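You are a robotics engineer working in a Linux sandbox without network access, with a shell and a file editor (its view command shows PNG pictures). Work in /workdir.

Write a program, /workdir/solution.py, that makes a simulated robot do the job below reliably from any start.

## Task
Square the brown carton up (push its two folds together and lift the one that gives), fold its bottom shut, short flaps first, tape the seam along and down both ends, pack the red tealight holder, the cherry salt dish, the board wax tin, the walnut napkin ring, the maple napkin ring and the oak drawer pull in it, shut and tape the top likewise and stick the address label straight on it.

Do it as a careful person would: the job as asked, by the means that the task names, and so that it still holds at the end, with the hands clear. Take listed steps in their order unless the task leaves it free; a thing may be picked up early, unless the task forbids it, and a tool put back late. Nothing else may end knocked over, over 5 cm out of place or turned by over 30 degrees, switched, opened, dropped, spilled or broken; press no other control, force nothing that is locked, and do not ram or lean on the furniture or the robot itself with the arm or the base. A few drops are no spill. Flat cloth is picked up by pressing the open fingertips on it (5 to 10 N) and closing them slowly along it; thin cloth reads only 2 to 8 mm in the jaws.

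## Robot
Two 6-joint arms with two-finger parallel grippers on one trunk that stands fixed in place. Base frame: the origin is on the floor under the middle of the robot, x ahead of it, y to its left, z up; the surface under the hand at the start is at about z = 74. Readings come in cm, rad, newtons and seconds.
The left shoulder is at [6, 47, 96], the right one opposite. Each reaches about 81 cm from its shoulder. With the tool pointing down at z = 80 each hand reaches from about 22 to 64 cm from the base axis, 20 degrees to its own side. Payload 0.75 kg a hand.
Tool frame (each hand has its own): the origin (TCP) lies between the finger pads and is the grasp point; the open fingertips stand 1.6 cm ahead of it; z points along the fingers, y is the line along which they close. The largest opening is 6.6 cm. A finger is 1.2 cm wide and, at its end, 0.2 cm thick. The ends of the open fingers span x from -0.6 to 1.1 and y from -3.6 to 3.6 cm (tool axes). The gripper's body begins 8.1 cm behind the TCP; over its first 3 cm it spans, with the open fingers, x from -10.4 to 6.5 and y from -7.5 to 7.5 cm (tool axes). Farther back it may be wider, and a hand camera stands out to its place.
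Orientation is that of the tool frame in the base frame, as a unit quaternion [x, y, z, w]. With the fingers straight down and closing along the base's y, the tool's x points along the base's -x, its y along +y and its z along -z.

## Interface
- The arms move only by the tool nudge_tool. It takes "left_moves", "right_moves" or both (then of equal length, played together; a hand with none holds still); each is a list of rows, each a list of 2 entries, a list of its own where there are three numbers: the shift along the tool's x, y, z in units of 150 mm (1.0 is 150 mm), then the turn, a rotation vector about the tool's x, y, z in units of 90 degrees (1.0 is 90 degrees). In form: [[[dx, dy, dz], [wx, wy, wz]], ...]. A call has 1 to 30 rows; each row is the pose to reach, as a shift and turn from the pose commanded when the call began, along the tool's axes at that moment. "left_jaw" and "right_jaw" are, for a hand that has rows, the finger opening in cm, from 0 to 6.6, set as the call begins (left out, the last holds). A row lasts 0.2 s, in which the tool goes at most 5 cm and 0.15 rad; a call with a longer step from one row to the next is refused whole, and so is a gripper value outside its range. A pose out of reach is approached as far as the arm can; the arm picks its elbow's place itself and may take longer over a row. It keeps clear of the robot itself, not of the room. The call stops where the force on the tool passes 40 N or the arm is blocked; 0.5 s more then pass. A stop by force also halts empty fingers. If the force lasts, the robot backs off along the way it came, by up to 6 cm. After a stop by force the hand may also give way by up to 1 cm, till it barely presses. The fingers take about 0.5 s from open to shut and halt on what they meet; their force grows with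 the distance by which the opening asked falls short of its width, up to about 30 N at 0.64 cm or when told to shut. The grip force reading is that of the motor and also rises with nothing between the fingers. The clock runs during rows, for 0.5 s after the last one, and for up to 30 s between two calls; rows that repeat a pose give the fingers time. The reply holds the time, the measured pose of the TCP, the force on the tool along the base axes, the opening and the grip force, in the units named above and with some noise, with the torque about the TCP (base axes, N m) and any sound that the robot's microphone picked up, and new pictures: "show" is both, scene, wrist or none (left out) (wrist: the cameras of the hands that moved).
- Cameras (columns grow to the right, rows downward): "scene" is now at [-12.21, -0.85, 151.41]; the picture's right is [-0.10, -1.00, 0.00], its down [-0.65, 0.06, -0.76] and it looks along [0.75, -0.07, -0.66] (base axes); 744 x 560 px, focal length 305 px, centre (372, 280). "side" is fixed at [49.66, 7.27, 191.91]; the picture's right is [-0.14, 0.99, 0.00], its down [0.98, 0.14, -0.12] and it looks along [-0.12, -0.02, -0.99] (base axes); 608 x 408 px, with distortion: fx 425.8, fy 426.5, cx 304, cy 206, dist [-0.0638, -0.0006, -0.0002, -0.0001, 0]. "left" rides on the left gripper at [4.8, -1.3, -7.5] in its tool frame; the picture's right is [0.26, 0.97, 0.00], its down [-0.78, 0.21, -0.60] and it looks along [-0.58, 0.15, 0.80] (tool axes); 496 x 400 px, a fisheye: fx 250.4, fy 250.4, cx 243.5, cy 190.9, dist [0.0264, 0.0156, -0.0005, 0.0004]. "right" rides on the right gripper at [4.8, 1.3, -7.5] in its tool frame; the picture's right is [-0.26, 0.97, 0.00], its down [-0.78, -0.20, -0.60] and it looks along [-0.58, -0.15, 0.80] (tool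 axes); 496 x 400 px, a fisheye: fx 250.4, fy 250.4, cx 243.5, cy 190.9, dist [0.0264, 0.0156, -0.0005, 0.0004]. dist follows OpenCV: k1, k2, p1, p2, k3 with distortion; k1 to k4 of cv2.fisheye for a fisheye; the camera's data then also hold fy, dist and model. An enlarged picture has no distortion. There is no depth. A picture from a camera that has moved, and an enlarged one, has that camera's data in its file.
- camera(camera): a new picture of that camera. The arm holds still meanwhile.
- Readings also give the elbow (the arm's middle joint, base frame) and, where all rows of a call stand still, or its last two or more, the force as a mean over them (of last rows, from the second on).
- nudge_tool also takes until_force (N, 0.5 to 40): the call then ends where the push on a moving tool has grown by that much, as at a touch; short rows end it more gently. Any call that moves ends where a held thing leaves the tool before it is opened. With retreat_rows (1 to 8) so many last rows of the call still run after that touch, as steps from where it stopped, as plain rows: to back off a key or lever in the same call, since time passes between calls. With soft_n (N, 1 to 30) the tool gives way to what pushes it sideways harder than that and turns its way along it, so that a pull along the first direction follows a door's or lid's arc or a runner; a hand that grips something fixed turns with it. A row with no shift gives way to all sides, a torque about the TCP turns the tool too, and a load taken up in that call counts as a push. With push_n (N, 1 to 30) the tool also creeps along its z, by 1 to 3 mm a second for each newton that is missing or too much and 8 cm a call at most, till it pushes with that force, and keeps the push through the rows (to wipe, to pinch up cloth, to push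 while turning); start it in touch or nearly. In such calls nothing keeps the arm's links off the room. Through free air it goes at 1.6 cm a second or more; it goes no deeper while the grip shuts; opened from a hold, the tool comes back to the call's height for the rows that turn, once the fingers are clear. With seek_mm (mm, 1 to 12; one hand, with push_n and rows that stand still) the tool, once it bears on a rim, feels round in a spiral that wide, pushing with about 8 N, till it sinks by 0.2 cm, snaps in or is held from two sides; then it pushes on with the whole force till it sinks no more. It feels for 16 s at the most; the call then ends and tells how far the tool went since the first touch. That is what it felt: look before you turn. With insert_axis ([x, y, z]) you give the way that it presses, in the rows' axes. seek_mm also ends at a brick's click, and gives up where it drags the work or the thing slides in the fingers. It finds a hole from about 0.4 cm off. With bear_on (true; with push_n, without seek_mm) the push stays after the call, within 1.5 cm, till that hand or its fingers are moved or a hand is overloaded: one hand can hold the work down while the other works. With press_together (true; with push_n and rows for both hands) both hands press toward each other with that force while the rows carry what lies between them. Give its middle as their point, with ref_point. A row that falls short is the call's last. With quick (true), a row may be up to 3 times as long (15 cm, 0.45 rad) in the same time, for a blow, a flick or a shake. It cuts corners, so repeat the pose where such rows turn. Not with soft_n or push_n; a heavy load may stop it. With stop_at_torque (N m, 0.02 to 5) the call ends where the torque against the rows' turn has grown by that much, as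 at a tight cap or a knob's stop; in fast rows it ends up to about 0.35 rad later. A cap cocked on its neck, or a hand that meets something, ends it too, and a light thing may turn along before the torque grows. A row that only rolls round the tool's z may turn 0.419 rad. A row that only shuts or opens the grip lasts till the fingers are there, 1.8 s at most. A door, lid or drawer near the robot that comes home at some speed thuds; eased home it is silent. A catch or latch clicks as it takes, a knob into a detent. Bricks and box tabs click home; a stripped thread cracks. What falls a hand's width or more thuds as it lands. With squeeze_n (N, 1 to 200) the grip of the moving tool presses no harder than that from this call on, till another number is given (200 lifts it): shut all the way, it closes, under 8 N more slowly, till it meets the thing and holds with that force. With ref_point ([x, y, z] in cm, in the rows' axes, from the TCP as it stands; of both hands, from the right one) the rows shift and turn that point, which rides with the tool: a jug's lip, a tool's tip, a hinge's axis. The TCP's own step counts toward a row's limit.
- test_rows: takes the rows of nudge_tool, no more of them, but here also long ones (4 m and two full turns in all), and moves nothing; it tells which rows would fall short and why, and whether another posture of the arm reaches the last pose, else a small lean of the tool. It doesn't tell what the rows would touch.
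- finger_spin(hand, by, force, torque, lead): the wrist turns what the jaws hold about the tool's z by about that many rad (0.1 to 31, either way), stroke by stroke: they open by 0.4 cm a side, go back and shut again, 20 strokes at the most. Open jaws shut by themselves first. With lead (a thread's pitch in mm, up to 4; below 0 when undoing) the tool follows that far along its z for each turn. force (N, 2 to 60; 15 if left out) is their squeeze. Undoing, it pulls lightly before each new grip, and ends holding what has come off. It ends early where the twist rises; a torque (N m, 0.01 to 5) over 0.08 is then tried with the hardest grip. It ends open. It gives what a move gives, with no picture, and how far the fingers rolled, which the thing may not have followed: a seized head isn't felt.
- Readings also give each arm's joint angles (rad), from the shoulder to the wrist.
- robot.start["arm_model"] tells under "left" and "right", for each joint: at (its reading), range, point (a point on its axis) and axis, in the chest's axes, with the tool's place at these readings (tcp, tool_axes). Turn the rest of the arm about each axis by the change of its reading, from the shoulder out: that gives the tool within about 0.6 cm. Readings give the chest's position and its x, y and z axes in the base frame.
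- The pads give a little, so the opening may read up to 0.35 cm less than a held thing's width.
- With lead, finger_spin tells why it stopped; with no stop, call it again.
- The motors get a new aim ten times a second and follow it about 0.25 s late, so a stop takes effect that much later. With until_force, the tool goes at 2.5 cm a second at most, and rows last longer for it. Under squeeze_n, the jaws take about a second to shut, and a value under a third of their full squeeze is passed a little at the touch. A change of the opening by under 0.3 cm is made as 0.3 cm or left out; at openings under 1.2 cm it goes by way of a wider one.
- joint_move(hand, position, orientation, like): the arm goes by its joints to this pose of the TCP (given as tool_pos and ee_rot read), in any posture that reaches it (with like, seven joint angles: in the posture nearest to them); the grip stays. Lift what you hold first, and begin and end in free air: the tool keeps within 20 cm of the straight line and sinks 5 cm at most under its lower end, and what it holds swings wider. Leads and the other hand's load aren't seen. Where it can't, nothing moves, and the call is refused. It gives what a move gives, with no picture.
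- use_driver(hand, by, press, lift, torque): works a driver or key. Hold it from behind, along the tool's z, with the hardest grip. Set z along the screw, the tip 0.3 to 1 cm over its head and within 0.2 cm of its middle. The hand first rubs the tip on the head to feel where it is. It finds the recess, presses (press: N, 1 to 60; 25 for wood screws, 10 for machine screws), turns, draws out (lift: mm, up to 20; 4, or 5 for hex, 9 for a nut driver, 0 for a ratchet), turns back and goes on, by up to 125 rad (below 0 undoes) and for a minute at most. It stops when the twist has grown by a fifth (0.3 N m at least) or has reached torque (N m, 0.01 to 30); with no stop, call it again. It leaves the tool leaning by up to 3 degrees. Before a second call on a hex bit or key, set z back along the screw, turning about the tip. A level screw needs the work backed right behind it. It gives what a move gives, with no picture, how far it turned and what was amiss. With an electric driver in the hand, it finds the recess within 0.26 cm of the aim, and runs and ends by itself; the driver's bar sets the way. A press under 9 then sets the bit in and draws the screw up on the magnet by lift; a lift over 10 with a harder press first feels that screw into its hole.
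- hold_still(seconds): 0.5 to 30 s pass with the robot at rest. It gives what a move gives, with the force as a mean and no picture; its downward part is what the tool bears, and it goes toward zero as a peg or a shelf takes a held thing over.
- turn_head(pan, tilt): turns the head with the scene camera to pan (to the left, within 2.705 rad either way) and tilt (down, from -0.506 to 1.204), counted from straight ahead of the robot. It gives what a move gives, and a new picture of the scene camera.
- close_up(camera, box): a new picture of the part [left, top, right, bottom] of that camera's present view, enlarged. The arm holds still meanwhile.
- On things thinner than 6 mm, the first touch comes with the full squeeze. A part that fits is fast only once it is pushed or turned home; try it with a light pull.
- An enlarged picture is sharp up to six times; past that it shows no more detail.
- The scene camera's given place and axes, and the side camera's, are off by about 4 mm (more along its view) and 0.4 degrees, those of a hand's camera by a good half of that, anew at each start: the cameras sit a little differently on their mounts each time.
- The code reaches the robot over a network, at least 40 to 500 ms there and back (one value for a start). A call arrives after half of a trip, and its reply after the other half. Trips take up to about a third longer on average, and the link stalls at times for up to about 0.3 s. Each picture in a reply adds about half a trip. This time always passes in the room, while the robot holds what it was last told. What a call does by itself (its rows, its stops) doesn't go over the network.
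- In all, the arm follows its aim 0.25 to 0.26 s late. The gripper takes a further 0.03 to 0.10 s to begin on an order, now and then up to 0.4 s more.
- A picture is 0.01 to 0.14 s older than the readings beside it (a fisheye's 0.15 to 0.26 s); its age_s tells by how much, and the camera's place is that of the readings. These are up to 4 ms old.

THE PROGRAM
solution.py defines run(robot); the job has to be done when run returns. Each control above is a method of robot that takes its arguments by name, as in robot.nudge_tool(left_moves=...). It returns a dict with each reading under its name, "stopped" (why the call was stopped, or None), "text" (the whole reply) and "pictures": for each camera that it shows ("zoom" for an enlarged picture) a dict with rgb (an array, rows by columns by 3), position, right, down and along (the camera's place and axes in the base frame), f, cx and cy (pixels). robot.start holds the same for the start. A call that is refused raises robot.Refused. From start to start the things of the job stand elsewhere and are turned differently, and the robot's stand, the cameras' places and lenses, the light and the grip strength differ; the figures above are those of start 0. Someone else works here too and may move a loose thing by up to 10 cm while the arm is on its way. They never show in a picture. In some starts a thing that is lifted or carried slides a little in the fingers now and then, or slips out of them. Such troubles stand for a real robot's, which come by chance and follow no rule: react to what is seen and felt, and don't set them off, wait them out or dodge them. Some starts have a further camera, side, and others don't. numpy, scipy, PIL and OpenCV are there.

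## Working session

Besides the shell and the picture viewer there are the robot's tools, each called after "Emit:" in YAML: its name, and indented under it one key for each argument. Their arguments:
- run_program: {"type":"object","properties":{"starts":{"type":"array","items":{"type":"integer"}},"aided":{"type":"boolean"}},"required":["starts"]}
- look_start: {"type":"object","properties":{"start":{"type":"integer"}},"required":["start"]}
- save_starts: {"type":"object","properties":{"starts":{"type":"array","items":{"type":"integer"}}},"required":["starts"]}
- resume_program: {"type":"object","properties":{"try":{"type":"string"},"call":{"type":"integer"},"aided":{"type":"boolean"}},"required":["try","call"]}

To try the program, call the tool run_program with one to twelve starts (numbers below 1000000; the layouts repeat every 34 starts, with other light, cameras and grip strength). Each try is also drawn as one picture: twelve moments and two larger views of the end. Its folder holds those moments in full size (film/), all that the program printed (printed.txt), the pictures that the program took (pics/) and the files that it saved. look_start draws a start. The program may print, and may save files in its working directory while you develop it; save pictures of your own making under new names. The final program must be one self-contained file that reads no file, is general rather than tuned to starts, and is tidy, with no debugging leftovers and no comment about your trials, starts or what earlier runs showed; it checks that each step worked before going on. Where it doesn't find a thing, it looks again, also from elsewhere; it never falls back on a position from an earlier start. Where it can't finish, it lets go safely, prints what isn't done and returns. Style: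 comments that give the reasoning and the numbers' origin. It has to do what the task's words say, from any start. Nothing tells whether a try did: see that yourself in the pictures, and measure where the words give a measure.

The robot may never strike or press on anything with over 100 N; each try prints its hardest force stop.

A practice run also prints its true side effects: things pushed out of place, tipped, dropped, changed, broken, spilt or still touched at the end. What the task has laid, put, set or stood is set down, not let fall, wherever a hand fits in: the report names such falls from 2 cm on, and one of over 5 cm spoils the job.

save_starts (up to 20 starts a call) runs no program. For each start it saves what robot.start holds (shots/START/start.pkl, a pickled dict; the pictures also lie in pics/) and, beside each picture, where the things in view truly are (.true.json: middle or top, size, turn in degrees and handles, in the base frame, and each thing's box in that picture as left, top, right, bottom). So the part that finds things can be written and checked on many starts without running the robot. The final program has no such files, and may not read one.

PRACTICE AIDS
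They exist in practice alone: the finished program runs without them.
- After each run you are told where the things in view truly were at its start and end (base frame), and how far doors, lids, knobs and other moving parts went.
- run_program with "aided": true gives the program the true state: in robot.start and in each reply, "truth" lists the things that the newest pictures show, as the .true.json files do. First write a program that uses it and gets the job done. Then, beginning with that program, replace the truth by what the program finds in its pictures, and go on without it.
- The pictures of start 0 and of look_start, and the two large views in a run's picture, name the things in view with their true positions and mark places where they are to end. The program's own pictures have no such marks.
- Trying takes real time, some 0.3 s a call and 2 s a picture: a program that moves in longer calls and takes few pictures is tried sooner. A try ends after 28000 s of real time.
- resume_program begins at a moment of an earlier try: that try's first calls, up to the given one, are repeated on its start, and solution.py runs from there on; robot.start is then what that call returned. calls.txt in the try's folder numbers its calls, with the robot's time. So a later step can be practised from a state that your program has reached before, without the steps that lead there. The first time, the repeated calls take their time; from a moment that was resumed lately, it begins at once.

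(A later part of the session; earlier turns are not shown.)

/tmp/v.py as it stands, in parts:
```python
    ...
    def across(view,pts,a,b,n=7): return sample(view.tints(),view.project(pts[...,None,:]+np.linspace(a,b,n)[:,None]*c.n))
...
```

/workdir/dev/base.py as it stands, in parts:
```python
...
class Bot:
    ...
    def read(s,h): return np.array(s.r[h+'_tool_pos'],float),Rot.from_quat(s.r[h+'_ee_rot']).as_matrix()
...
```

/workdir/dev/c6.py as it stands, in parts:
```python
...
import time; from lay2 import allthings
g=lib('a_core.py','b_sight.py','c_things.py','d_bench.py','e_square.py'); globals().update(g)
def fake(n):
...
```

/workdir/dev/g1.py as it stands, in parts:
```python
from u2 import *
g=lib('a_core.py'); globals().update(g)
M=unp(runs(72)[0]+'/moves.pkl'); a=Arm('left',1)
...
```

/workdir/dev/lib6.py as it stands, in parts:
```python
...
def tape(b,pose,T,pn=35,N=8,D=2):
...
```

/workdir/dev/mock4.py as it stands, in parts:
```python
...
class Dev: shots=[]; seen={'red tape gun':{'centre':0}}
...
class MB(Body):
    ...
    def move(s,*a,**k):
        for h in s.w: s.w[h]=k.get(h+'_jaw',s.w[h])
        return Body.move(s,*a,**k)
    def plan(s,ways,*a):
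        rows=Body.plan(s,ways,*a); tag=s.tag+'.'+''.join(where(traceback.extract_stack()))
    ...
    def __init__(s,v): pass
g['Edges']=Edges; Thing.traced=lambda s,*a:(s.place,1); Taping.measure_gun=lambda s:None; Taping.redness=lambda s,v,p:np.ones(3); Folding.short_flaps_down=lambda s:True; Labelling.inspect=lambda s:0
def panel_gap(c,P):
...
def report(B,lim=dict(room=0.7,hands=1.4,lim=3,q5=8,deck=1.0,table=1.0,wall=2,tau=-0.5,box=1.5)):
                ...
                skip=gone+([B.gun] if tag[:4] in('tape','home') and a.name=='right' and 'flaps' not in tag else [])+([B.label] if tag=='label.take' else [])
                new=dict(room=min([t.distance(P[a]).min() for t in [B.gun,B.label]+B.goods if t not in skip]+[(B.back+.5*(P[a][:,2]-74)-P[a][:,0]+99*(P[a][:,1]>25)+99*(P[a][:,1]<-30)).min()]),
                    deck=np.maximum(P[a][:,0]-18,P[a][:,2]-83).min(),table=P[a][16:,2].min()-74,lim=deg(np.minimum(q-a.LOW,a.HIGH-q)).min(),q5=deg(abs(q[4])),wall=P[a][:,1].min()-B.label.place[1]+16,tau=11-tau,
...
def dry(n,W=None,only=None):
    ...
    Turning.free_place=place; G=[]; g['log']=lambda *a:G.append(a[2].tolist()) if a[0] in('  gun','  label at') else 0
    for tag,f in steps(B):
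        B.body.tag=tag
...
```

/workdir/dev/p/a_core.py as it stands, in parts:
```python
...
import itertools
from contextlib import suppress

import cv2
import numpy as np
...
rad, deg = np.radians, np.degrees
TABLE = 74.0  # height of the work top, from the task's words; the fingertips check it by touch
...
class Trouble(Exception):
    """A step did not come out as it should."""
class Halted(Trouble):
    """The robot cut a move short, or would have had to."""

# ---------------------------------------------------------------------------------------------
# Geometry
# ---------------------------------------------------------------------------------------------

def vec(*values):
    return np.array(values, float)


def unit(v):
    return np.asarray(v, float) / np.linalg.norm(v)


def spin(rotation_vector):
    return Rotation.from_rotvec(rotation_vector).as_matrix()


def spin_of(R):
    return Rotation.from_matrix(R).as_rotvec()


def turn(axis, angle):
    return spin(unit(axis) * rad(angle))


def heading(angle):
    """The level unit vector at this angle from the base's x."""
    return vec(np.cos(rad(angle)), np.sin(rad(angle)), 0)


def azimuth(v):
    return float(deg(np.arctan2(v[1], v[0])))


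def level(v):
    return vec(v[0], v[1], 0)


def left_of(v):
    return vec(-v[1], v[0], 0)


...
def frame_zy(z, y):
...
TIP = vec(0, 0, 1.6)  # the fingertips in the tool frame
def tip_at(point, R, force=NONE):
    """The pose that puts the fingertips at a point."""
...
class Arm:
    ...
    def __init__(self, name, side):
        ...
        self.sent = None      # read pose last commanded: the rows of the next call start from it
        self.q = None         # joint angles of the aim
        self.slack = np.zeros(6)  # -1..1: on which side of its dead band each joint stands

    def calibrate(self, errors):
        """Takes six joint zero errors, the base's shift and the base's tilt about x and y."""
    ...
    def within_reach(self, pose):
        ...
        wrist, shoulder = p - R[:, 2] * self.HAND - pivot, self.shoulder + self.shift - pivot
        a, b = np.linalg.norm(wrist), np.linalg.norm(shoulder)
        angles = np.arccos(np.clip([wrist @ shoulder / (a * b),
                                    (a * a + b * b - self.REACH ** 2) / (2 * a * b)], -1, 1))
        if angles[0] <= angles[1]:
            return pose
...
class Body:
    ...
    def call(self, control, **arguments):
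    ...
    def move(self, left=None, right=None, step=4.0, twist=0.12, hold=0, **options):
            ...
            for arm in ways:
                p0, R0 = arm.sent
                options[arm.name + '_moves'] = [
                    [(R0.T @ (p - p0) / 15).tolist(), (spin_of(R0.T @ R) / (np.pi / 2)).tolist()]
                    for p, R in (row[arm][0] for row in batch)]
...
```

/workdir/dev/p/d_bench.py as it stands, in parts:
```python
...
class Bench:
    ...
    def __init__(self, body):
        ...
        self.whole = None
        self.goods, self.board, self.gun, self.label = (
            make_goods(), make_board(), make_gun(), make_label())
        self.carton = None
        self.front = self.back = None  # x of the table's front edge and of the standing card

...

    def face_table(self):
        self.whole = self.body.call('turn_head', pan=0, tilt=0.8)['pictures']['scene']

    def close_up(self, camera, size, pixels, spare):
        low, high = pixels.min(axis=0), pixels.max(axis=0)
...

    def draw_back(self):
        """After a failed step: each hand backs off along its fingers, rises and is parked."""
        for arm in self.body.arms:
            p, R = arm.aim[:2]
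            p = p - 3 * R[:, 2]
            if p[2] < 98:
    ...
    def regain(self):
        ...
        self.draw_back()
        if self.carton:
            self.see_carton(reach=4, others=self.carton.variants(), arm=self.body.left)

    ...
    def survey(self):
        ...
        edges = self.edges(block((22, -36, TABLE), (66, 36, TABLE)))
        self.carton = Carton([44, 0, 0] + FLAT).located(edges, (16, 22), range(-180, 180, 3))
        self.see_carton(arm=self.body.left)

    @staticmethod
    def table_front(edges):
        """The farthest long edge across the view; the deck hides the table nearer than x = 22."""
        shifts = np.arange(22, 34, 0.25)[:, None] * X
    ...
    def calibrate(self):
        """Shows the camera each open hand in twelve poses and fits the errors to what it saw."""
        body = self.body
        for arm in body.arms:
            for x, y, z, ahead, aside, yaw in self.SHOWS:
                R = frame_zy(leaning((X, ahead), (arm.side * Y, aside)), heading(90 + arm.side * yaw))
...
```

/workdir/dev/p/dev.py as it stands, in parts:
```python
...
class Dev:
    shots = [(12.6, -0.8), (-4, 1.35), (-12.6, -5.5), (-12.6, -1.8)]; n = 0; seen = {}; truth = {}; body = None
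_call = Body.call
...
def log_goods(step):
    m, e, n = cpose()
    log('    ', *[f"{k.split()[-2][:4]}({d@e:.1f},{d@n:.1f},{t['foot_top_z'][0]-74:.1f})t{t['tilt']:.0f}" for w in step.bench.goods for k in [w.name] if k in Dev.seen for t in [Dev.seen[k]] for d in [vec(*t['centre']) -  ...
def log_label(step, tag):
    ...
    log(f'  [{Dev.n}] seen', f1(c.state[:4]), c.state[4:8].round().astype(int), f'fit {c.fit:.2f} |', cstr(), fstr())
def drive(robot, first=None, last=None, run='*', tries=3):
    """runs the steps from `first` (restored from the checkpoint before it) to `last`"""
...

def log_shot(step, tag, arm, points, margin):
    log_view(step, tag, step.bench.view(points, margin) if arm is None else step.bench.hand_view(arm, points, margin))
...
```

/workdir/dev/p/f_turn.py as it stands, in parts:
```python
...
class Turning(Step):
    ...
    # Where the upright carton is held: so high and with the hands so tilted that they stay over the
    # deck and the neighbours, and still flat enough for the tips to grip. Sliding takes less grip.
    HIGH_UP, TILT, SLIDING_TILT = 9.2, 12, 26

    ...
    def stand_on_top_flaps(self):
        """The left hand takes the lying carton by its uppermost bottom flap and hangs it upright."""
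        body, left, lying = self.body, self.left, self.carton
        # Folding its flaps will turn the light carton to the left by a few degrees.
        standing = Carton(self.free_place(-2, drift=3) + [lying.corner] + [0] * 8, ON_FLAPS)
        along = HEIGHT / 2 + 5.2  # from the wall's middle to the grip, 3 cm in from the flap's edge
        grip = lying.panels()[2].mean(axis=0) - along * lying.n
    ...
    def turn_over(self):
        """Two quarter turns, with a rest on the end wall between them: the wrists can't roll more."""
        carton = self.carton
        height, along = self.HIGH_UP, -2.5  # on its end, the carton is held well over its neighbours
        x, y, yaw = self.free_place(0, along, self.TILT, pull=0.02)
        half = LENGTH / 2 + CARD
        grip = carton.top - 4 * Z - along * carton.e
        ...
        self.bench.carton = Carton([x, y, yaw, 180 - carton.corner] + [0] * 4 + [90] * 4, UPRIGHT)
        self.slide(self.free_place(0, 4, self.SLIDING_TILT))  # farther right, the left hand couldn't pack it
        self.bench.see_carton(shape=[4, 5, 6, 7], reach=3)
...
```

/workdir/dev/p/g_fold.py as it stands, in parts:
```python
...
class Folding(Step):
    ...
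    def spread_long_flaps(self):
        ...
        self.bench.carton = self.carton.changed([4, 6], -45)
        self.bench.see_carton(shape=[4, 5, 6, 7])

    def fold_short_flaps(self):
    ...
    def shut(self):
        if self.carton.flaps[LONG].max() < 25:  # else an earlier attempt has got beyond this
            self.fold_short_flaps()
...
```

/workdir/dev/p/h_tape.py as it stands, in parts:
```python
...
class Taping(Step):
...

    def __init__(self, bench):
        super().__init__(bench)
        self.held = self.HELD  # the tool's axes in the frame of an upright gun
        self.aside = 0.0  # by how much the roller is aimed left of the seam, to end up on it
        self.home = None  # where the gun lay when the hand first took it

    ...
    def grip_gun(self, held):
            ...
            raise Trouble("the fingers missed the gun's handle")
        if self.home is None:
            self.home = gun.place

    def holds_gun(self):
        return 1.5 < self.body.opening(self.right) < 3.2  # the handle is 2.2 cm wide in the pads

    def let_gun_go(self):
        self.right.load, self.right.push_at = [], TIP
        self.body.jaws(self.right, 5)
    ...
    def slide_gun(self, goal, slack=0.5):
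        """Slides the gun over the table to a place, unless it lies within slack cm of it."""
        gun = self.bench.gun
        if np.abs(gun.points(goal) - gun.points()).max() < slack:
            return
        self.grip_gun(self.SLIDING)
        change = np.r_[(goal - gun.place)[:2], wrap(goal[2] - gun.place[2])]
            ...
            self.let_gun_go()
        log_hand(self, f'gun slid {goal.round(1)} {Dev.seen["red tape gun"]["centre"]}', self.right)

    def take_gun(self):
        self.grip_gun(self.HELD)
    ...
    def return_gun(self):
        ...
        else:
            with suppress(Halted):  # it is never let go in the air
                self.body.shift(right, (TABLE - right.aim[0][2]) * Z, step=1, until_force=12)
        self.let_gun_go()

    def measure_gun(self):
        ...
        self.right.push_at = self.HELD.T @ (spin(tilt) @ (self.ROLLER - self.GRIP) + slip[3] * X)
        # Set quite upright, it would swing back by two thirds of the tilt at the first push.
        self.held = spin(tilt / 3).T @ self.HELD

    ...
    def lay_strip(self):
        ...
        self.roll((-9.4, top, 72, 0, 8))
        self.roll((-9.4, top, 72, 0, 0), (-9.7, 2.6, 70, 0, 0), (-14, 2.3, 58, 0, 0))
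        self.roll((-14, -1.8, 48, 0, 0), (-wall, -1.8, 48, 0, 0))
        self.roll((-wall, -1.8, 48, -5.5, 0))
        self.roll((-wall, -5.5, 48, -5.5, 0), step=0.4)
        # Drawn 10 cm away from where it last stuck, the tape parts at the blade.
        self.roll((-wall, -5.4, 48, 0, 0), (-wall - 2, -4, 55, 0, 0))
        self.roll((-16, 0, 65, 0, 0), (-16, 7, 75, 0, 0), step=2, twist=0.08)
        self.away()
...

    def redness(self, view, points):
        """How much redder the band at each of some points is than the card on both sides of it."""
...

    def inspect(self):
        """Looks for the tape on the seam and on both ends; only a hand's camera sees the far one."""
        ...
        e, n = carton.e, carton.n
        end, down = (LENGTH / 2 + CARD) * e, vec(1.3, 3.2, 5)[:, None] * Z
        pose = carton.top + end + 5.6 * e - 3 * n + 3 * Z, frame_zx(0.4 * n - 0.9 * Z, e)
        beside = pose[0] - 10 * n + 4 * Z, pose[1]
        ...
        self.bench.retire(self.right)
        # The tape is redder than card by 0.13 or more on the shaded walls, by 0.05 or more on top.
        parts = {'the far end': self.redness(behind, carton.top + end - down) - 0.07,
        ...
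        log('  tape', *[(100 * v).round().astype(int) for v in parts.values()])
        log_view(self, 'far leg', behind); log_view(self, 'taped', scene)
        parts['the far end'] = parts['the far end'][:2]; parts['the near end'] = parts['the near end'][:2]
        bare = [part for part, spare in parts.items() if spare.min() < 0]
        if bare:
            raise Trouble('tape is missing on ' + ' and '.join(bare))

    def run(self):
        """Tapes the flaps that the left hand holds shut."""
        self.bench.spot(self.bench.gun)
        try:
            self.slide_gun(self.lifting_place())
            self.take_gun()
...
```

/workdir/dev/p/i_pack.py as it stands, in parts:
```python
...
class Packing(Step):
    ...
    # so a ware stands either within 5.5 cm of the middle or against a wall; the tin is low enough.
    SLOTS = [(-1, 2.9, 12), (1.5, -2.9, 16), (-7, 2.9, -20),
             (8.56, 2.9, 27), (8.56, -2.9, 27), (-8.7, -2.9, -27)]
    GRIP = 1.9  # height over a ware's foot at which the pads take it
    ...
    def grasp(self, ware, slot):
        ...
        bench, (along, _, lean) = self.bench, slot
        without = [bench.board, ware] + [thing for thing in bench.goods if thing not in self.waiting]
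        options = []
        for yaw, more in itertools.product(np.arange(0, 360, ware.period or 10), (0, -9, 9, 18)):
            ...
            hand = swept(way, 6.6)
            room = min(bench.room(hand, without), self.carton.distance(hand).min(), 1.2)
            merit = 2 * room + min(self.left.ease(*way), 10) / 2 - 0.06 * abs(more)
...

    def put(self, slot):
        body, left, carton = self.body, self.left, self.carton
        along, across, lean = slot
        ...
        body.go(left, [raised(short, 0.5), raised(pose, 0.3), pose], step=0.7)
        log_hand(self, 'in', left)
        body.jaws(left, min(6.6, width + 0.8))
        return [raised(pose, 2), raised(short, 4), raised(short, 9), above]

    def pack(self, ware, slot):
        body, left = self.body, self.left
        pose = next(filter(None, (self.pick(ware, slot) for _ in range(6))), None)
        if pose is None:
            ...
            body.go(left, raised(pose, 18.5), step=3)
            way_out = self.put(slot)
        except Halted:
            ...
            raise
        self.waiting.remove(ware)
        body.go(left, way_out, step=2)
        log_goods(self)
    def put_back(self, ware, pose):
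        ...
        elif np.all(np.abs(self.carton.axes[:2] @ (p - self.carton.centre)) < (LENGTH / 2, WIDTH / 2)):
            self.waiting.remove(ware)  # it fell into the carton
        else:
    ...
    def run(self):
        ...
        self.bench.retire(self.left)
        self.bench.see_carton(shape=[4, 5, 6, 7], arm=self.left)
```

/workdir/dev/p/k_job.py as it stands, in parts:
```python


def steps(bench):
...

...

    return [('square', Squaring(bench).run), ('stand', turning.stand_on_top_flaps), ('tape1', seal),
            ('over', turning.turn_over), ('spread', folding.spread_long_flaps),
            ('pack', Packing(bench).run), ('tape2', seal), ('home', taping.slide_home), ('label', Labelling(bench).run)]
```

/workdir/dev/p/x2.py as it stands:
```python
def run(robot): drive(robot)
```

```bash
cd /workdir/dev/p; python3 - <<'E'
import re
def sub(f,a,b):
    s=open(f).read(); assert s.count(a)==1,(f,a,s.count(a)); open(f,'w').write(s.replace(a,b))
sub('a_core.py','''        a, b = np.linalg.norm(wrist), np.linalg.norm(shoulder)
        angles = np.arccos(np.clip([wrist @ shoulder / (a * b),
                                    (a * a + b * b - self.REACH ** 2) / (2 * a * b)], -1, 1))
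''','''        # Low down, the shoulder's stop leaves less reach: the elbow has to bend to get there.
        below = np.arccos(unit(wrist - shoulder)[2]) - (self.HIGH[1] + self.BEND + self.zero[1] - 0.02)
        reach = min(self.REACH, (self.UPPER + self.FORE) * np.cos(max(below, 0)))
        a, b = np.linalg.norm(wrist), np.linalg.norm(shoulder)
        angles = np.arccos(np.clip([wrist @ shoulder / (a * b),
                                    (a * a + b * b - reach ** 2) / (2 * a * b)], -1, 1))
''')
s=open('f_turn.py').read()
i=s.index("        self.slide(self.free_place(0, 4")
s=s[:i]+'''        self.hands([flanks(goal + 18 * Z, yaw, 0, 26, gap=5)], step=2.5)
        self.bench.retire()

    def shunt(self):
        """Slides the upright carton by a long flap to where it can be both packed and taped."""
        body, left = self.body, self.left

        def nipping(carton, up=0):  # 3 cm in from the flap's edge
            return tip_at(carton.top - 3 * carton.e + (WIDTH + CARD) / 2 * carton.n + (FLAP - 3 + up) * Z,
                          frame_zy(-Z, carton.n))

        place = self.free_place(0)
        for _ in range(3):
            self.bench.see_carton(shape=[4, 5, 6, 7], reach=3, arm=left)
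            here, there = self.carton, self.carton.changed([0, 1, 2], place)
            if np.abs(here.creases() - there.creases()).max() < 1:
                return
            self.fly(left, nipping(here, 9), left_jaw=5)
            body.go(left, nipping(here), step=1.5)
            body.jaws(left, 0, rows=5, squeeze_n=200)
            log_hand(self, 'nipped', left)
            body.go(left, nipping(there, 0.2), step=0.7, twist=0.03)
            log_hand(self, 'shunted', left)
            body.jaws(left, 5)
            self.rise(9, left)
            self.bench.retire(left)
            self.bench.carton = there
        self.bench.see_carton(shape=[4, 5, 6, 7], reach=3, arm=left)
'''
s=s.replace('''    # deck and the neighbours, and still flat enough for the tips to grip. Sliding takes less grip.
    HIGH_UP, TILT, SLIDING_TILT = 9.2, 12, 26''','''    # deck and the neighbours, and still flat enough for the tips to grip.
    HIGH_UP, TILT = 9.2, 12''')
open('f_turn.py','w').write(s)
sub('k_job.py',"('over', turning.turn_over), ","('over', turning.turn_over), ('shunt', turning.shunt), ")
sub('h_tape.py','''        self.roll((-14, -1.8, 48, 0, 0), (-wall, -1.8, 48, 0, 0))
        self.roll((-wall, -1.8, 48, -5.5, 0))
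        self.roll((-wall, -5.5, 48, -5.5, 0), step=0.4)
        # Drawn 10 cm away from where it last stuck, the tape parts at the blade.
        self.roll((-wall, -5.4, 48, 0, 0), (-wall - 2, -4, 55, 0, 0))
''','''        self.roll((-14, -1.7, 39, 0, 0), (-wall, -1.7, 39, 0, 0))
        self.roll((-wall, -1.7, 39, -5.5, 0))
        self.roll((-wall, -5.4, 39, -5.5, 0), step=0.4)
        # From a pitch of 47 on, the blade meets the wall and cuts the tape.
        self.roll((-wall, -5.2, 53, -3, 0))
        self.roll((-wall, -5.2, 53, 0, 0), (-wall - 2, -4, 55, 0, 0))
''')
sub('h_tape.py',"(-9.7, 2.6, 70, 0, 0), (-14, 2.3, 58, 0, 0))","(-9.7, 2.6, 70, 0, 0), (-14, 2.3, 55, 0, 0))")
sub('h_tape.py','''        # Set quite upright, it would swing back by two thirds of the tilt at the first push.
        self.held = spin(tilt / 3).T @ self.HELD''','''        # Set quite upright, it would swing back by two thirds of the tilt at the first push. Left
        # to lean by over 7 degrees, it would stand on the roller's rim and keel over farther.
        self.held = spin(rad(max(slip[1] / 3, slip[1] - 6)) * Y).T @ self.HELD''')
s=open('h_tape.py').read()
i=s.index("    def redness"); j=s.index("    def inspect")
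s=s[:i]+'''    def across(self, view, points, first, last):
        """The tints on lines across the seam, from first to last cm left of some points."""
        offsets = np.linspace(first, last, 49)[:, None] * self.carton.n
        return sample(view.tints(), view.project(points[..., None, :] + offsets))

    def seam_taped(self, view):
        """A bare seam shows as a line that is darker by about 0.7; the tape hides it."""
        alongs = np.linspace(-10.2, 10.2, 12)[:, None] + np.linspace(-0.3, 0.3, 5)
        light = self.across(view, self.carton.top + alongs[..., None] * self.carton.e, -1.2, 1.2)
        light = light[..., 2].mean(axis=1)
        log('  seam', (100 * (np.median(light, axis=1) - light.min(axis=1))).round().astype(int))
        return np.all(np.median(light, axis=1) - light.min(axis=1) < 0.2)

    def end_taped(self, view, way):
        """On the walls the tape is more orange than the card beside it, by 0.35 or more."""
        points = self.carton.top + (LENGTH / 2 + CARD) * way - np.arange(1, 5.1, 0.25)[:, None] * Z
        middle, *sides = (self.across(view, points, *band).mean(axis=1) @ vec(1, -1, 0)
                          for band in ((-1.5, 1.5), (3.3, 4.5), (-4.5, -3.3)))
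        log('  end', (10 * (middle - np.max(sides, axis=0))).round().astype(int))
        return np.all(middle - np.max(sides, axis=0) > 0.15)

'''+s[j:]
i=s.index("        # The tape is redder than card"); j=s.index("        if bare:")
s=s[:i]+'''        log_view(self, 'far leg', behind); log_view(self, 'taped', scene)
        parts = {'the far end': self.end_taped(behind, e), 'the seam': self.seam_taped(scene),
                 'the near end': self.end_taped(scene, -e)}
        bare = [part for part, taped in parts.items() if not taped]
'''+s[j:]
s=s.replace("        end, down = (LENGTH / 2 + CARD) * e, vec(1.3, 3.2, 5)[:, None] * Z\n","        end = (LENGTH / 2 + CARD) * e\n")
open('h_tape.py','w').write(s)
sub('dev.py',"shots = [(12.6, -0.8), (-4, 1.35), (-12.6, -5.5), (-12.6, -1.8)]","shots = [(-12.6, -5.4)]")
sub('../mock4.py',"Taping.redness=lambda s,v,p:np.ones(3)","Taping.seam_taped=Taping.end_taped=lambda *a:True")
E
cd ..; OMP_NUM_THREADS=1 timeout 550 python3 mock4.py | cut -c1-260
```

```text
0 [36, -2, -34, 38, 1, -22, 36, 0, -30] gun[[0, 0, 0]] lab[-15.0, 30.0] over.turn_over q5=2.9; over.retire q5=2.0
1 [36, -2, -34, 38, 1, -22, 36, 0, -30] gun[[0, 0, 0]] lab[-15.0, 30.0] over.turn_over q5=2.9; over.retire q5=2.0
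2 [36, -2, -34, 38, 1, -22, 36, 0, -30] gun[[0, 0, 0]] lab[-15.0, 40.0] over.turn_over q5=2.9; over.retire q5=2.0
3 [36, -2, -34, 38, 1, -22, 36, 0, -30] gun[[6, 0, -8]] lab[-15.0, 30.0] over.turn_over q5=2.9; over.quarter_t room=0.4; over.retire q5=2.0
4 [36, -2, -34, 38, 1, -22, 36, 0, -30] gun[[0, 0, 0]] lab[-15.0, 30.0] tape1.lay_gun_ wall=-0.8; over.turn_over q5=2.9; over.retire q5=2.0; tape2.lay_gun_ wall=0.2
5 [36, -2, -34, 38, 1, -22, 36, 0, -30] gun[[0, 0, 0]] lab[-15.0, 30.0] over.turn_over q5=1.8; over.retire q5=2.0
6 [36, -2, -34, 38, 1, -22, 36, 0, -30] gun[[0, 0, 0]] lab[-15.0, 30.0] over.turn_over q5=2.9; over.retire q5=2.0
7 [36, -2, -34, 38, 1, -22, 36, 0, -30] gun[[0, 0, 0]] lab[-15.0, 30.0] over.turn_over q5=2.9; over.retire q5=2.0
8 [36, -2, -34, 38, 1, -22, 36, 0, -30] gun[[0, 0, 0]] lab[-15.0, 30.0] over.turn_over q5=1.8; over.retire q5=2.0
9 [36, -2, -34, 38, 1, -22, 36, 0, -30] gun[[0, 0, 0]] lab[-20.0, 30.0] over.turn_over q5=2.9; over.retire q5=2.0
10 [36, -2, -34, 38, 1, -22, 36, 0, -30] gun[[0, 0, 0]] lab[-15.0, 30.0] over.turn_over q5=2.9; over.retire q5=2.0
11 [36, -2, -34, 38, 1, -22, 36, 0, -30] gun[[0, 0, 0]] lab[-25.0, 30.0] over.turn_over q5=2.9; over.retire q5=2.0
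12 [36, -2, -34, 38, 1, -22, 36, 0, -30] gun[[0, 2, -16]] lab[-20.0, 30.0] over.turn_over q5=2.9; over.retire q5=2.0; pack.pick box=1.4
13 [36, -2, -34, 38, 1, -22, 36, 0, -30] gun[[0, 0, 0]] lab[-20.0, 30.0] over.turn_over q5=2.9; over.retire q5=2.0
14 [36, -2, -34, 38, 1, -22, 36, 0, -30] gun[[2, 0, 0]] lab[-15.0, 30.0] tape1.lay_gun_ wall=0.1; over.turn_over q5=2.9; over.quarter_t room=0.4; over.retire q5=2.0; tape2.lay_gun_ wall=1.0
15 [36, -2, -34, 40, -3, -26, 36, 0, -30] gun[[0, 0, -24]] lab[-15.0, 30.0] over.turn_over q5=2.9; over.retire q5=2.5; pack.pick box=1.0
16 [36, -2, -34, 38, 1, -22, 36, 0, -30] gun[[6, 2, 0]] lab[-15.0, 35.0] over.turn_over q5=2.9; over.quarter_t room=0.4; over.retire q5=2.0
17 [36, -2, -34, 38, 2, -22, 36, 0, -30] gun[[0, 0, 0]] lab[-15.0, 30.0] tape1.lay_gun_ wall=1.5; over.turn_over q5=2.9; over.retire q5=0.9
18 [36, -2, -34, 38, 0, -22, 36, 0, -30] gun[[2, 0, -8]] lab[-15.0, 30.0] over.turn_over q5=2.9; over.retire q5=3.1
19 [36, -2, -34, 38, 1, -22, 36, 0, -30] gun[[0, 0, -8]] lab[-30.0, 30.0] over.turn_over q5=1.8; over.retire q5=2.0
20 [36, -2, -34, 38, 0, -22, 36, 0, -30] gun[[1, 0, -16]] lab[-15.0, 30.0] over.turn_over q5=2.9; over.retire q5=3.1
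21 [36, -2, -34, 36, 0, -16, 36, 0, -30] gun[[1, 0, -16]] lab[-25.0, 35.0] over.turn_over q5=2.9; over.retire q5=1.3; pack.pick box=1.2
22 [40, -2, -36, 40, 1, -24, 40, 0, -32] gun[[-2, 0, 0]] lab[-25.0, 30.0] over.turn_over q5=2.0; over.retire q5=1.0
23 [36, -2, -34, 38, 1, -22, 36, 0, -30] gun[[0, 0, -16]] lab[-15.0, 30.0] over.turn_over q5=2.9; over.retire q5=2.0
24 [36, -2, -34, 38, 1, -22, 36, 0, -30] gun[[7, 0, 0]] lab[-35.0, 30.0] over.turn_over q5=2.9; over.quarter_t room=0.4; over.retire q5=2.0; label.take deck=0.7
25 [36, -2, -34, 38, 1, -22, 36, 0, -30] gun[[2, 4, 0]] lab[-30.0, 30.0] over.turn_over q5=2.9; over.retire q5=2.0
26 [40, -1, -36, 40, 1, -26, 40, 0, -32] gun[[0, 0, 0]] lab[-25.0, 30.0] over.turn_over q5=2.6; over.retire q5=2.9; pack.put lim=1.5
27 [36, -2, -34, 38, 1, -22, 36, 0, -30] gun[[0, 0, 0]] lab[-15.0, 30.0] tape1.lay_gun_ wall=-0.8; over.turn_over q5=2.9; over.retire q5=2.0; tape2.lay_gun_ wall=0.2
28 [36, -2, -34, 38, 1, -22, 36, 0, -30] gun[[0, 0, -8]] lab[-25.0, 30.0] over.turn_over q5=2.9; over.retire q5=2.0; pack.pick box=1.4
29 [36, -2, -34, 36, -1, -16, 36, 0, -30] gun[[1, 0, -8]] lab[-15.0, 30.0] over.turn_over q5=2.9; over.retire q5=1.4; pack.pick box=0.4; pack.pack box=1.2
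30 [36, -2, -34, 38, 1, -22, 36, 0, -30] gun[[-3, 0, 0]] lab[-15.0, 30.0] over.turn_over q5=2.9; over.retire q5=2.0
31 [36, -2, -34, 38, 1, -22, 36, 0, -30] gun[[0, 0, 0]] lab[-15.0, 30.0] over.turn_over q5=2.9; over.retire q5=2.0; pack.pick box=1.4
32 [36, -2, -34, 38, 1, -22, 36, 0, -30] gun[[4, 0, 0]] lab[-15.0, 30.0] tape1.lay_gun_ wall=1.7; over.turn_over q5=2.9; over.quarter_t room=0.4; over.retire q5=2.0
33 [36, -2, -34, 38, 1, -22, 36, 0, -30] gun[[0, 0, 0]] lab[-15.0, 30.0] over.turn_over q5=2.9; over.retire q5=2.0
```

```bash
cd /workdir/dev/p; python3 - <<'E'
def sub(f,a,b):
    s=open(f).read(); assert s.count(a)==1,(f,a,s.count(a)); open(f,'w').write(s.replace(a,b))
open('k_job.py','w').write('''

# ---------------------------------------------------------------------------------------------
# The job
# ---------------------------------------------------------------------------------------------

ATTEMPTS = 4  # at each step; every one starts from a fresh look at the carton


class Job:
    def __init__(self, bench):
        self.bench = bench
        turning, packing = Turning(bench), Packing(bench)
        self.folding, self.taping = Folding(bench), Taping(bench)
        self.steps = [
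            ('finding the things', bench.prepare),
            ('squaring the carton up', Squaring(bench).run),
            ('standing it bottom up', turning.stand_on_top_flaps),
            ('shutting and taping its bottom', self.seal),
            ('turning it over', turning.turn_over),
            ('moving it within reach', turning.shunt),
            ('opening its top', self.folding.spread_long_flaps),
            *((f'packing the {ware.name}', partial(packing.pack, ware)) for ware in bench.goods),
            ('shutting and taping its top', self.seal),
            ('putting the tape gun back', self.taping.slide_home),
            ('sticking the label on', Labelling(bench).run)]

    def seal(self):
        self.folding.shut()
        self.taping.run()

    def attempt(self, what, step):
        """Tells whether the step was done."""
        for attempt in range(ATTEMPTS):
            try:
                if attempt:
                    self.bench.regain()
                step()
                return True
            except Trouble as trouble:
                log_trouble(trouble)
                print(f'Trouble with {what}: {trouble}.')
        return False

    def run(self):
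        for done, (what, step) in enumerate(self.steps):
            if not self.attempt(what, step):
                for tidy_up in (self.bench.draw_back, self.taping.slide_home, self.bench.draw_back):
                    with suppress(Trouble):
                        tidy_up()
                print('Not done: ' + '; '.join(what for what, _ in self.steps[done:]) + '.')
                return
        print('The carton is packed, taped and labelled.')


def run(robot):
    Job(Bench(Body(robot))).run()
''')
sub('a_core.py','from contextlib import suppress\n','from contextlib import suppress\nfrom functools import partial\n')
sub('a_core.py',"        self.q = None         # joint angles of the aim\n","        self.q = None         # joint angles of the aim\n        self.jaw = None       # opening last asked for\n")
sub('a_core.py',"                p0, R0 = arm.sent\n","                p0, R0 = arm.sent\n                arm.jaw = options.get(arm.name + '_jaw', arm.jaw)\n")
sub('d_bench.py','''        """After a failed step: each hand backs off along its fingers, rises and is parked."""
        for arm in self.body.arms:
            p, R = arm.aim[:2]
''','''        """After a failed step: each hand lets go, backs off along its fingers, rises and is parked."""
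        for arm in self.body.arms:
            self.let_go(arm)
            p, R = arm.aim[:2]
''')
sub('d_bench.py','''    def draw_back(self):''','''    def let_go(self, arm):
        """What a hand still carries is set down before the fingers open."""
        body = self.body
        if arm.jaw == 0 and body.opening(arm) > 0.15:
            if arm.load:
                with suppress(Halted):
                    body.shift(arm, (TABLE + 2 - arm.aim[0][2]) * Z, step=1, until_force=12)
            body.jaws(arm, min(body.opening(arm) + 2.5, 6.6))
        arm.load, arm.push_at = [], TIP

    def draw_back(self):''')
sub('d_bench.py','''    def face_table(self):
        self.whole = self.body.call('turn_head', pan=0, tilt=0.8)['pictures']['scene']

''','''    def prepare(self):
        self.anchor()
        self.whole = self.body.call('turn_head', pan=0, tilt=0.8)['pictures']['scene']
        self.calibrate()
        self.survey()

''')
sub('d_bench.py','''        body = self.body
        for arm in body.arms:
            for x, y, z, ahead''','''        body, self.shots = self.body, []
        for arm in body.arms:
            for x, y, z, ahead''')
sub('d_bench.py','''        self.carton = Carton([44, 0, 0] + FLAT).located(edges, (16, 22), range(-180, 180, 3))
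        self.see_carton(arm=self.body.left)''','''        self.carton = Carton([44, 0, 0] + FLAT).located(edges, (16, 22), range(-180, 180, 3))
        self.see_carton(arm=self.body.left)''')
sub('d_bench.py',"        if self.carton:\n            self.see_carton(reach=4","        if self.touches:  # else the carton may never have been found\n            self.see_carton(reach=4")
sub('d_bench.py',"        if self.touches:  # else the carton may never have been found\n","        if self.surveyed:\n")
sub('d_bench.py',"        self.see_carton(arm=self.body.left)\n\n    @staticmethod\n    def table_front","        self.see_carton(arm=self.body.left)\n        self.surveyed = True\n\n    @staticmethod\n    def table_front")
sub('d_bench.py',"        self.carton = None\n","        self.carton, self.surveyed = None, False\n")
sub('d_bench.py',"        self.goods, self.board, self.gun, self.label = (\n            make_goods(), make_board(), make_gun(), make_label())\n","        self.goods = make_goods()  # those that are still to be packed\n        self.board, self.gun, self.label = make_board(), make_gun(), make_label()\n")
sub('f_turn.py',"        body, left, lying = self.body, self.left, self.carton\n","        body, left, lying = self.body, self.left, self.carton\n        if lying.height:  # an earlier attempt has done it after all\n            return\n")
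sub('f_turn.py',"        carton = self.carton\n        height, along = self.HIGH_UP","        carton = self.carton\n        if carton.height == UPRIGHT:\n            return\n        height, along = self.HIGH_UP")
sub('f_turn.py',"gap=5)], step=2.5)\n        self.bench.retire()\n","gap=5)], step=2.5)\n        self.bench.retire()\n        self.bench.see_carton(shape=[4, 5, 6, 7], reach=3, arm=self.left)\n")
sub('f_turn.py',"            self.bench.see_carton(shape=[4, 5, 6, 7], reach=3, arm=left)\n            here, there","            here, there")
sub('f_turn.py',"            self.bench.carton = there\n        self.bench.see_carton","            self.bench.carton = there\n            self.bench.see_carton")
sub('g_fold.py',"        self.bench.see_carton(shape=[4, 5, 6, 7])\n","        self.bench.see_carton(shape=[4, 5, 6, 7], arm=self.left)\n        if self.carton.flaps[LONG].max() > -30:\n            raise Trouble('a long flap has sprung back')\n")
sub('g_fold.py',"        if self.carton.flaps[LONG].max() < 25:","        self.bench.retire()\n        self.bench.see_carton(shape=[4, 5, 6, 7], arm=self.left)\n        if self.carton.flaps[LONG].max() < 25:")
s=open('i_pack.py').read()
s=s[:s.index("    def run(self):")].rstrip()+'\n'
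open('i_pack.py','w').write(s)
sub('i_pack.py','''    SLOTS = [(-1, 2.9, 12), (1.5, -2.9, 16), (-7, 2.9, -20),
             (8.56, 2.9, 27), (8.56, -2.9, 27), (-8.7, -2.9, -27)]''','''    SLOTS = {'red tealight holder': (-1, 2.9, 12), 'cherry salt dish': (1.5, -2.9, 16),
             'board wax tin': (-7, 2.9, -20), 'walnut napkin ring': (8.56, 2.9, 27),
             'maple napkin ring': (8.56, -2.9, 27), 'oak drawer pull': (-8.7, -2.9, -27)}''')
sub('i_pack.py','''    def __init__(self, bench):
        super().__init__(bench)
        self.waiting = list(bench.goods)

''','')
sub('i_pack.py',"        without = [bench.board, ware] + [thing for thing in bench.goods if thing not in self.waiting]\n","")
sub('i_pack.py',"bench.room(hand, without)","bench.room(hand, [bench.board, ware])")
sub('i_pack.py',"    def put(self, slot):\n","    def put(self, ware, slot):\n        \"\"\"Sets the ware down in the carton, and returns the hand's way out.\"\"\"\n")
sub('i_pack.py',"        log_hand(self, 'in', left)\n","        log_hand(self, 'in', left)\n        if not self.holds(ware):\n            raise Halted(f'the {ware.name} is no longer in the fingers')\n")
sub('i_pack.py','''    def pack(self, ware, slot):
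        body, left = self.body, self.left
''','''    def pack(self, ware):
        body, left, slot = self.body, self.left, self.SLOTS[ware.name]
        if ware not in self.bench.goods:  # an earlier attempt has got it in
            return
''')
sub('i_pack.py',"self.put(slot)","self.put(ware, slot)")
sub('i_pack.py',"        self.waiting.remove(ware)\n        body.go(left, way_out","        self.bench.goods.remove(ware)\n        body.go(left, way_out")
sub('i_pack.py',"self.waiting.remove(ware)  # it fell","self.bench.goods.remove(ware)  # it fell")
sub('h_tape.py','''        self.bench.spot(self.bench.gun)
        self.slide_gun(self.home, 2)
        self.bench.retire(self.right)''','''        if self.home is None:
            return
        for _ in range(3):
            self.bench.spot(self.bench.gun)
            if not self.slide_gun(self.home, 2):
                return
            self.bench.retire(self.right)
        raise Trouble("the tape gun isn't back at its place")''')
sub('h_tape.py','''        """Slides the gun over the table to a place, unless it lies within slack cm of it."""''','''        """Slides the gun to a place, unless it lies within slack cm of it. Tells whether it did."""''')
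sub('h_tape.py',"max() < slack:\n            return\n","max() < slack:\n            return False\n")
sub('h_tape.py','''["centre"]}', self.right)
''','''["centre"]}', self.right)
        return True
''')
sub('h_tape.py','''        else:
            with suppress(Halted):  # it is never let go in the air
                self.body.shift(right, (TABLE - right.aim[0][2]) * Z, step=1, until_force=12)
        self.let_gun_go()''','''        else:
            self.bench.let_go(right)
        self.let_gun_go()''')
# dev
s=open('dev.py').read()
i=s.index("def drive("); j=s.index("def log_shot")
s=s[:i]+'''NAMES = 'seen square stand tape1 over shunt spread p1 p2 p3 p4 p5 pack tape2 home label'.split()
def log_trouble(t):
    import traceback
    log('RETRY', f'[{Dev.n}]', t, [f.name for f in traceback.extract_tb(t.__traceback__)][1:6]); st('x'); log(cstr(), fstr())
def drive(robot, first=None, last='label', run='*', tries=4):
    """runs the steps from `first` (restored from the checkpoint before it) to `last`"""
    import traceback
    globals()['ATTEMPTS'] = tries
    try:
        i = NAMES.index(first or 'seen')
        bench = restore(robot, run, NAMES[i - 1]) if i else Bench(Body(robot)); Dev.body = bench.body
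        job = Job(bench); names = [n for n in NAMES if n not in NAMES[7:13 - len(bench.goods)]]
        todo = [(n, s) for n, s in zip(names, job.steps) if i <= NAMES.index(n) <= NAMES.index(last)]
        def wrapped(name, f):
            def g():
                Dev.tag = name; f(); save(bench, name)
                if name == 'seen': open('places.txt', 'w').write(repr(dict(front=float(bench.front), back=float(bench.back), **{t.name: [round(float(v), 2) for v in t.place] for t in [bench.gun, bench.board, bench.label] + bench.goods})))
            return g
        job.steps = [(what, wrapped(n, f)) for n, (what, f) in todo]; job.run()
        return bench
    except Exception: log('CRASH', traceback.format_exc())

'''+s[j:]
s=s.replace("for w in step.bench.goods for k in [w.name]","for k in Packing.SLOTS")
open('dev.py','w').write(s)
s=open('../mock4.py').read()
s=s.replace("for tag,f in steps(B):","for tag,(_,f) in list(zip('seen square stand tape1 over shunt spread pack pack pack pack pack pack tape2 home label'.split(),Job(B).steps))[1:]:").replace("'home':","'home':")
s=s.replace("lambda s:True; Labelling","lambda s:True; Taping.slide_home=lambda s:(s.slide_gun(s.home,2),s.bench.retire(s.right)); Labelling")
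s=s.replace("for t in [B.gun,B.label]+B.goods if t not in skip","for t in [B.gun,B.label]+B.all if t not in skip").replace("    return B\n","    B.all=B.goods[:]; return B\n")
s=s.replace("q5=8,","q5=-1,")
open('../mock4.py','w').write(s)
E
cat mk x2.py; sed -i 's/^def run(robot)/def run(robot)/' x2.py; cd ..; OMP_NUM_THREADS=1 timeout 550 python3 mock4.py 0 15 22 26 | cut -c1-260; cd p; ./mk [a-w]_*.py dev.py x2.py
```

```text
#!/bin/bash
cd /workdir/dev/p; cat "$@" > /workdir/solution.py; date
def run(robot): drive(robot)
0 [36, -2, -34, 38, 1, -22, 36, 0, -30] gun[[0, 0, 0]] lab[-15.0, 30.0] 
15 [36, -2, -34, 40, -3, -26, 36, 0, -30] gun[[0, 0, -24]] lab[-15.0, 30.0] pack.pick box=1.0
22 [40, -2, -36, 40, 1, -24, 40, 0, -32] gun[[-2, 0, 0]] lab[-25.0, 30.0] 
26 [40, -1, -36, 40, 1, -26, 40, 0, -32] gun[[0, 0, 0]] lab[-25.0, 30.0] pack.put lim=1.5
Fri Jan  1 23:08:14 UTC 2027
```

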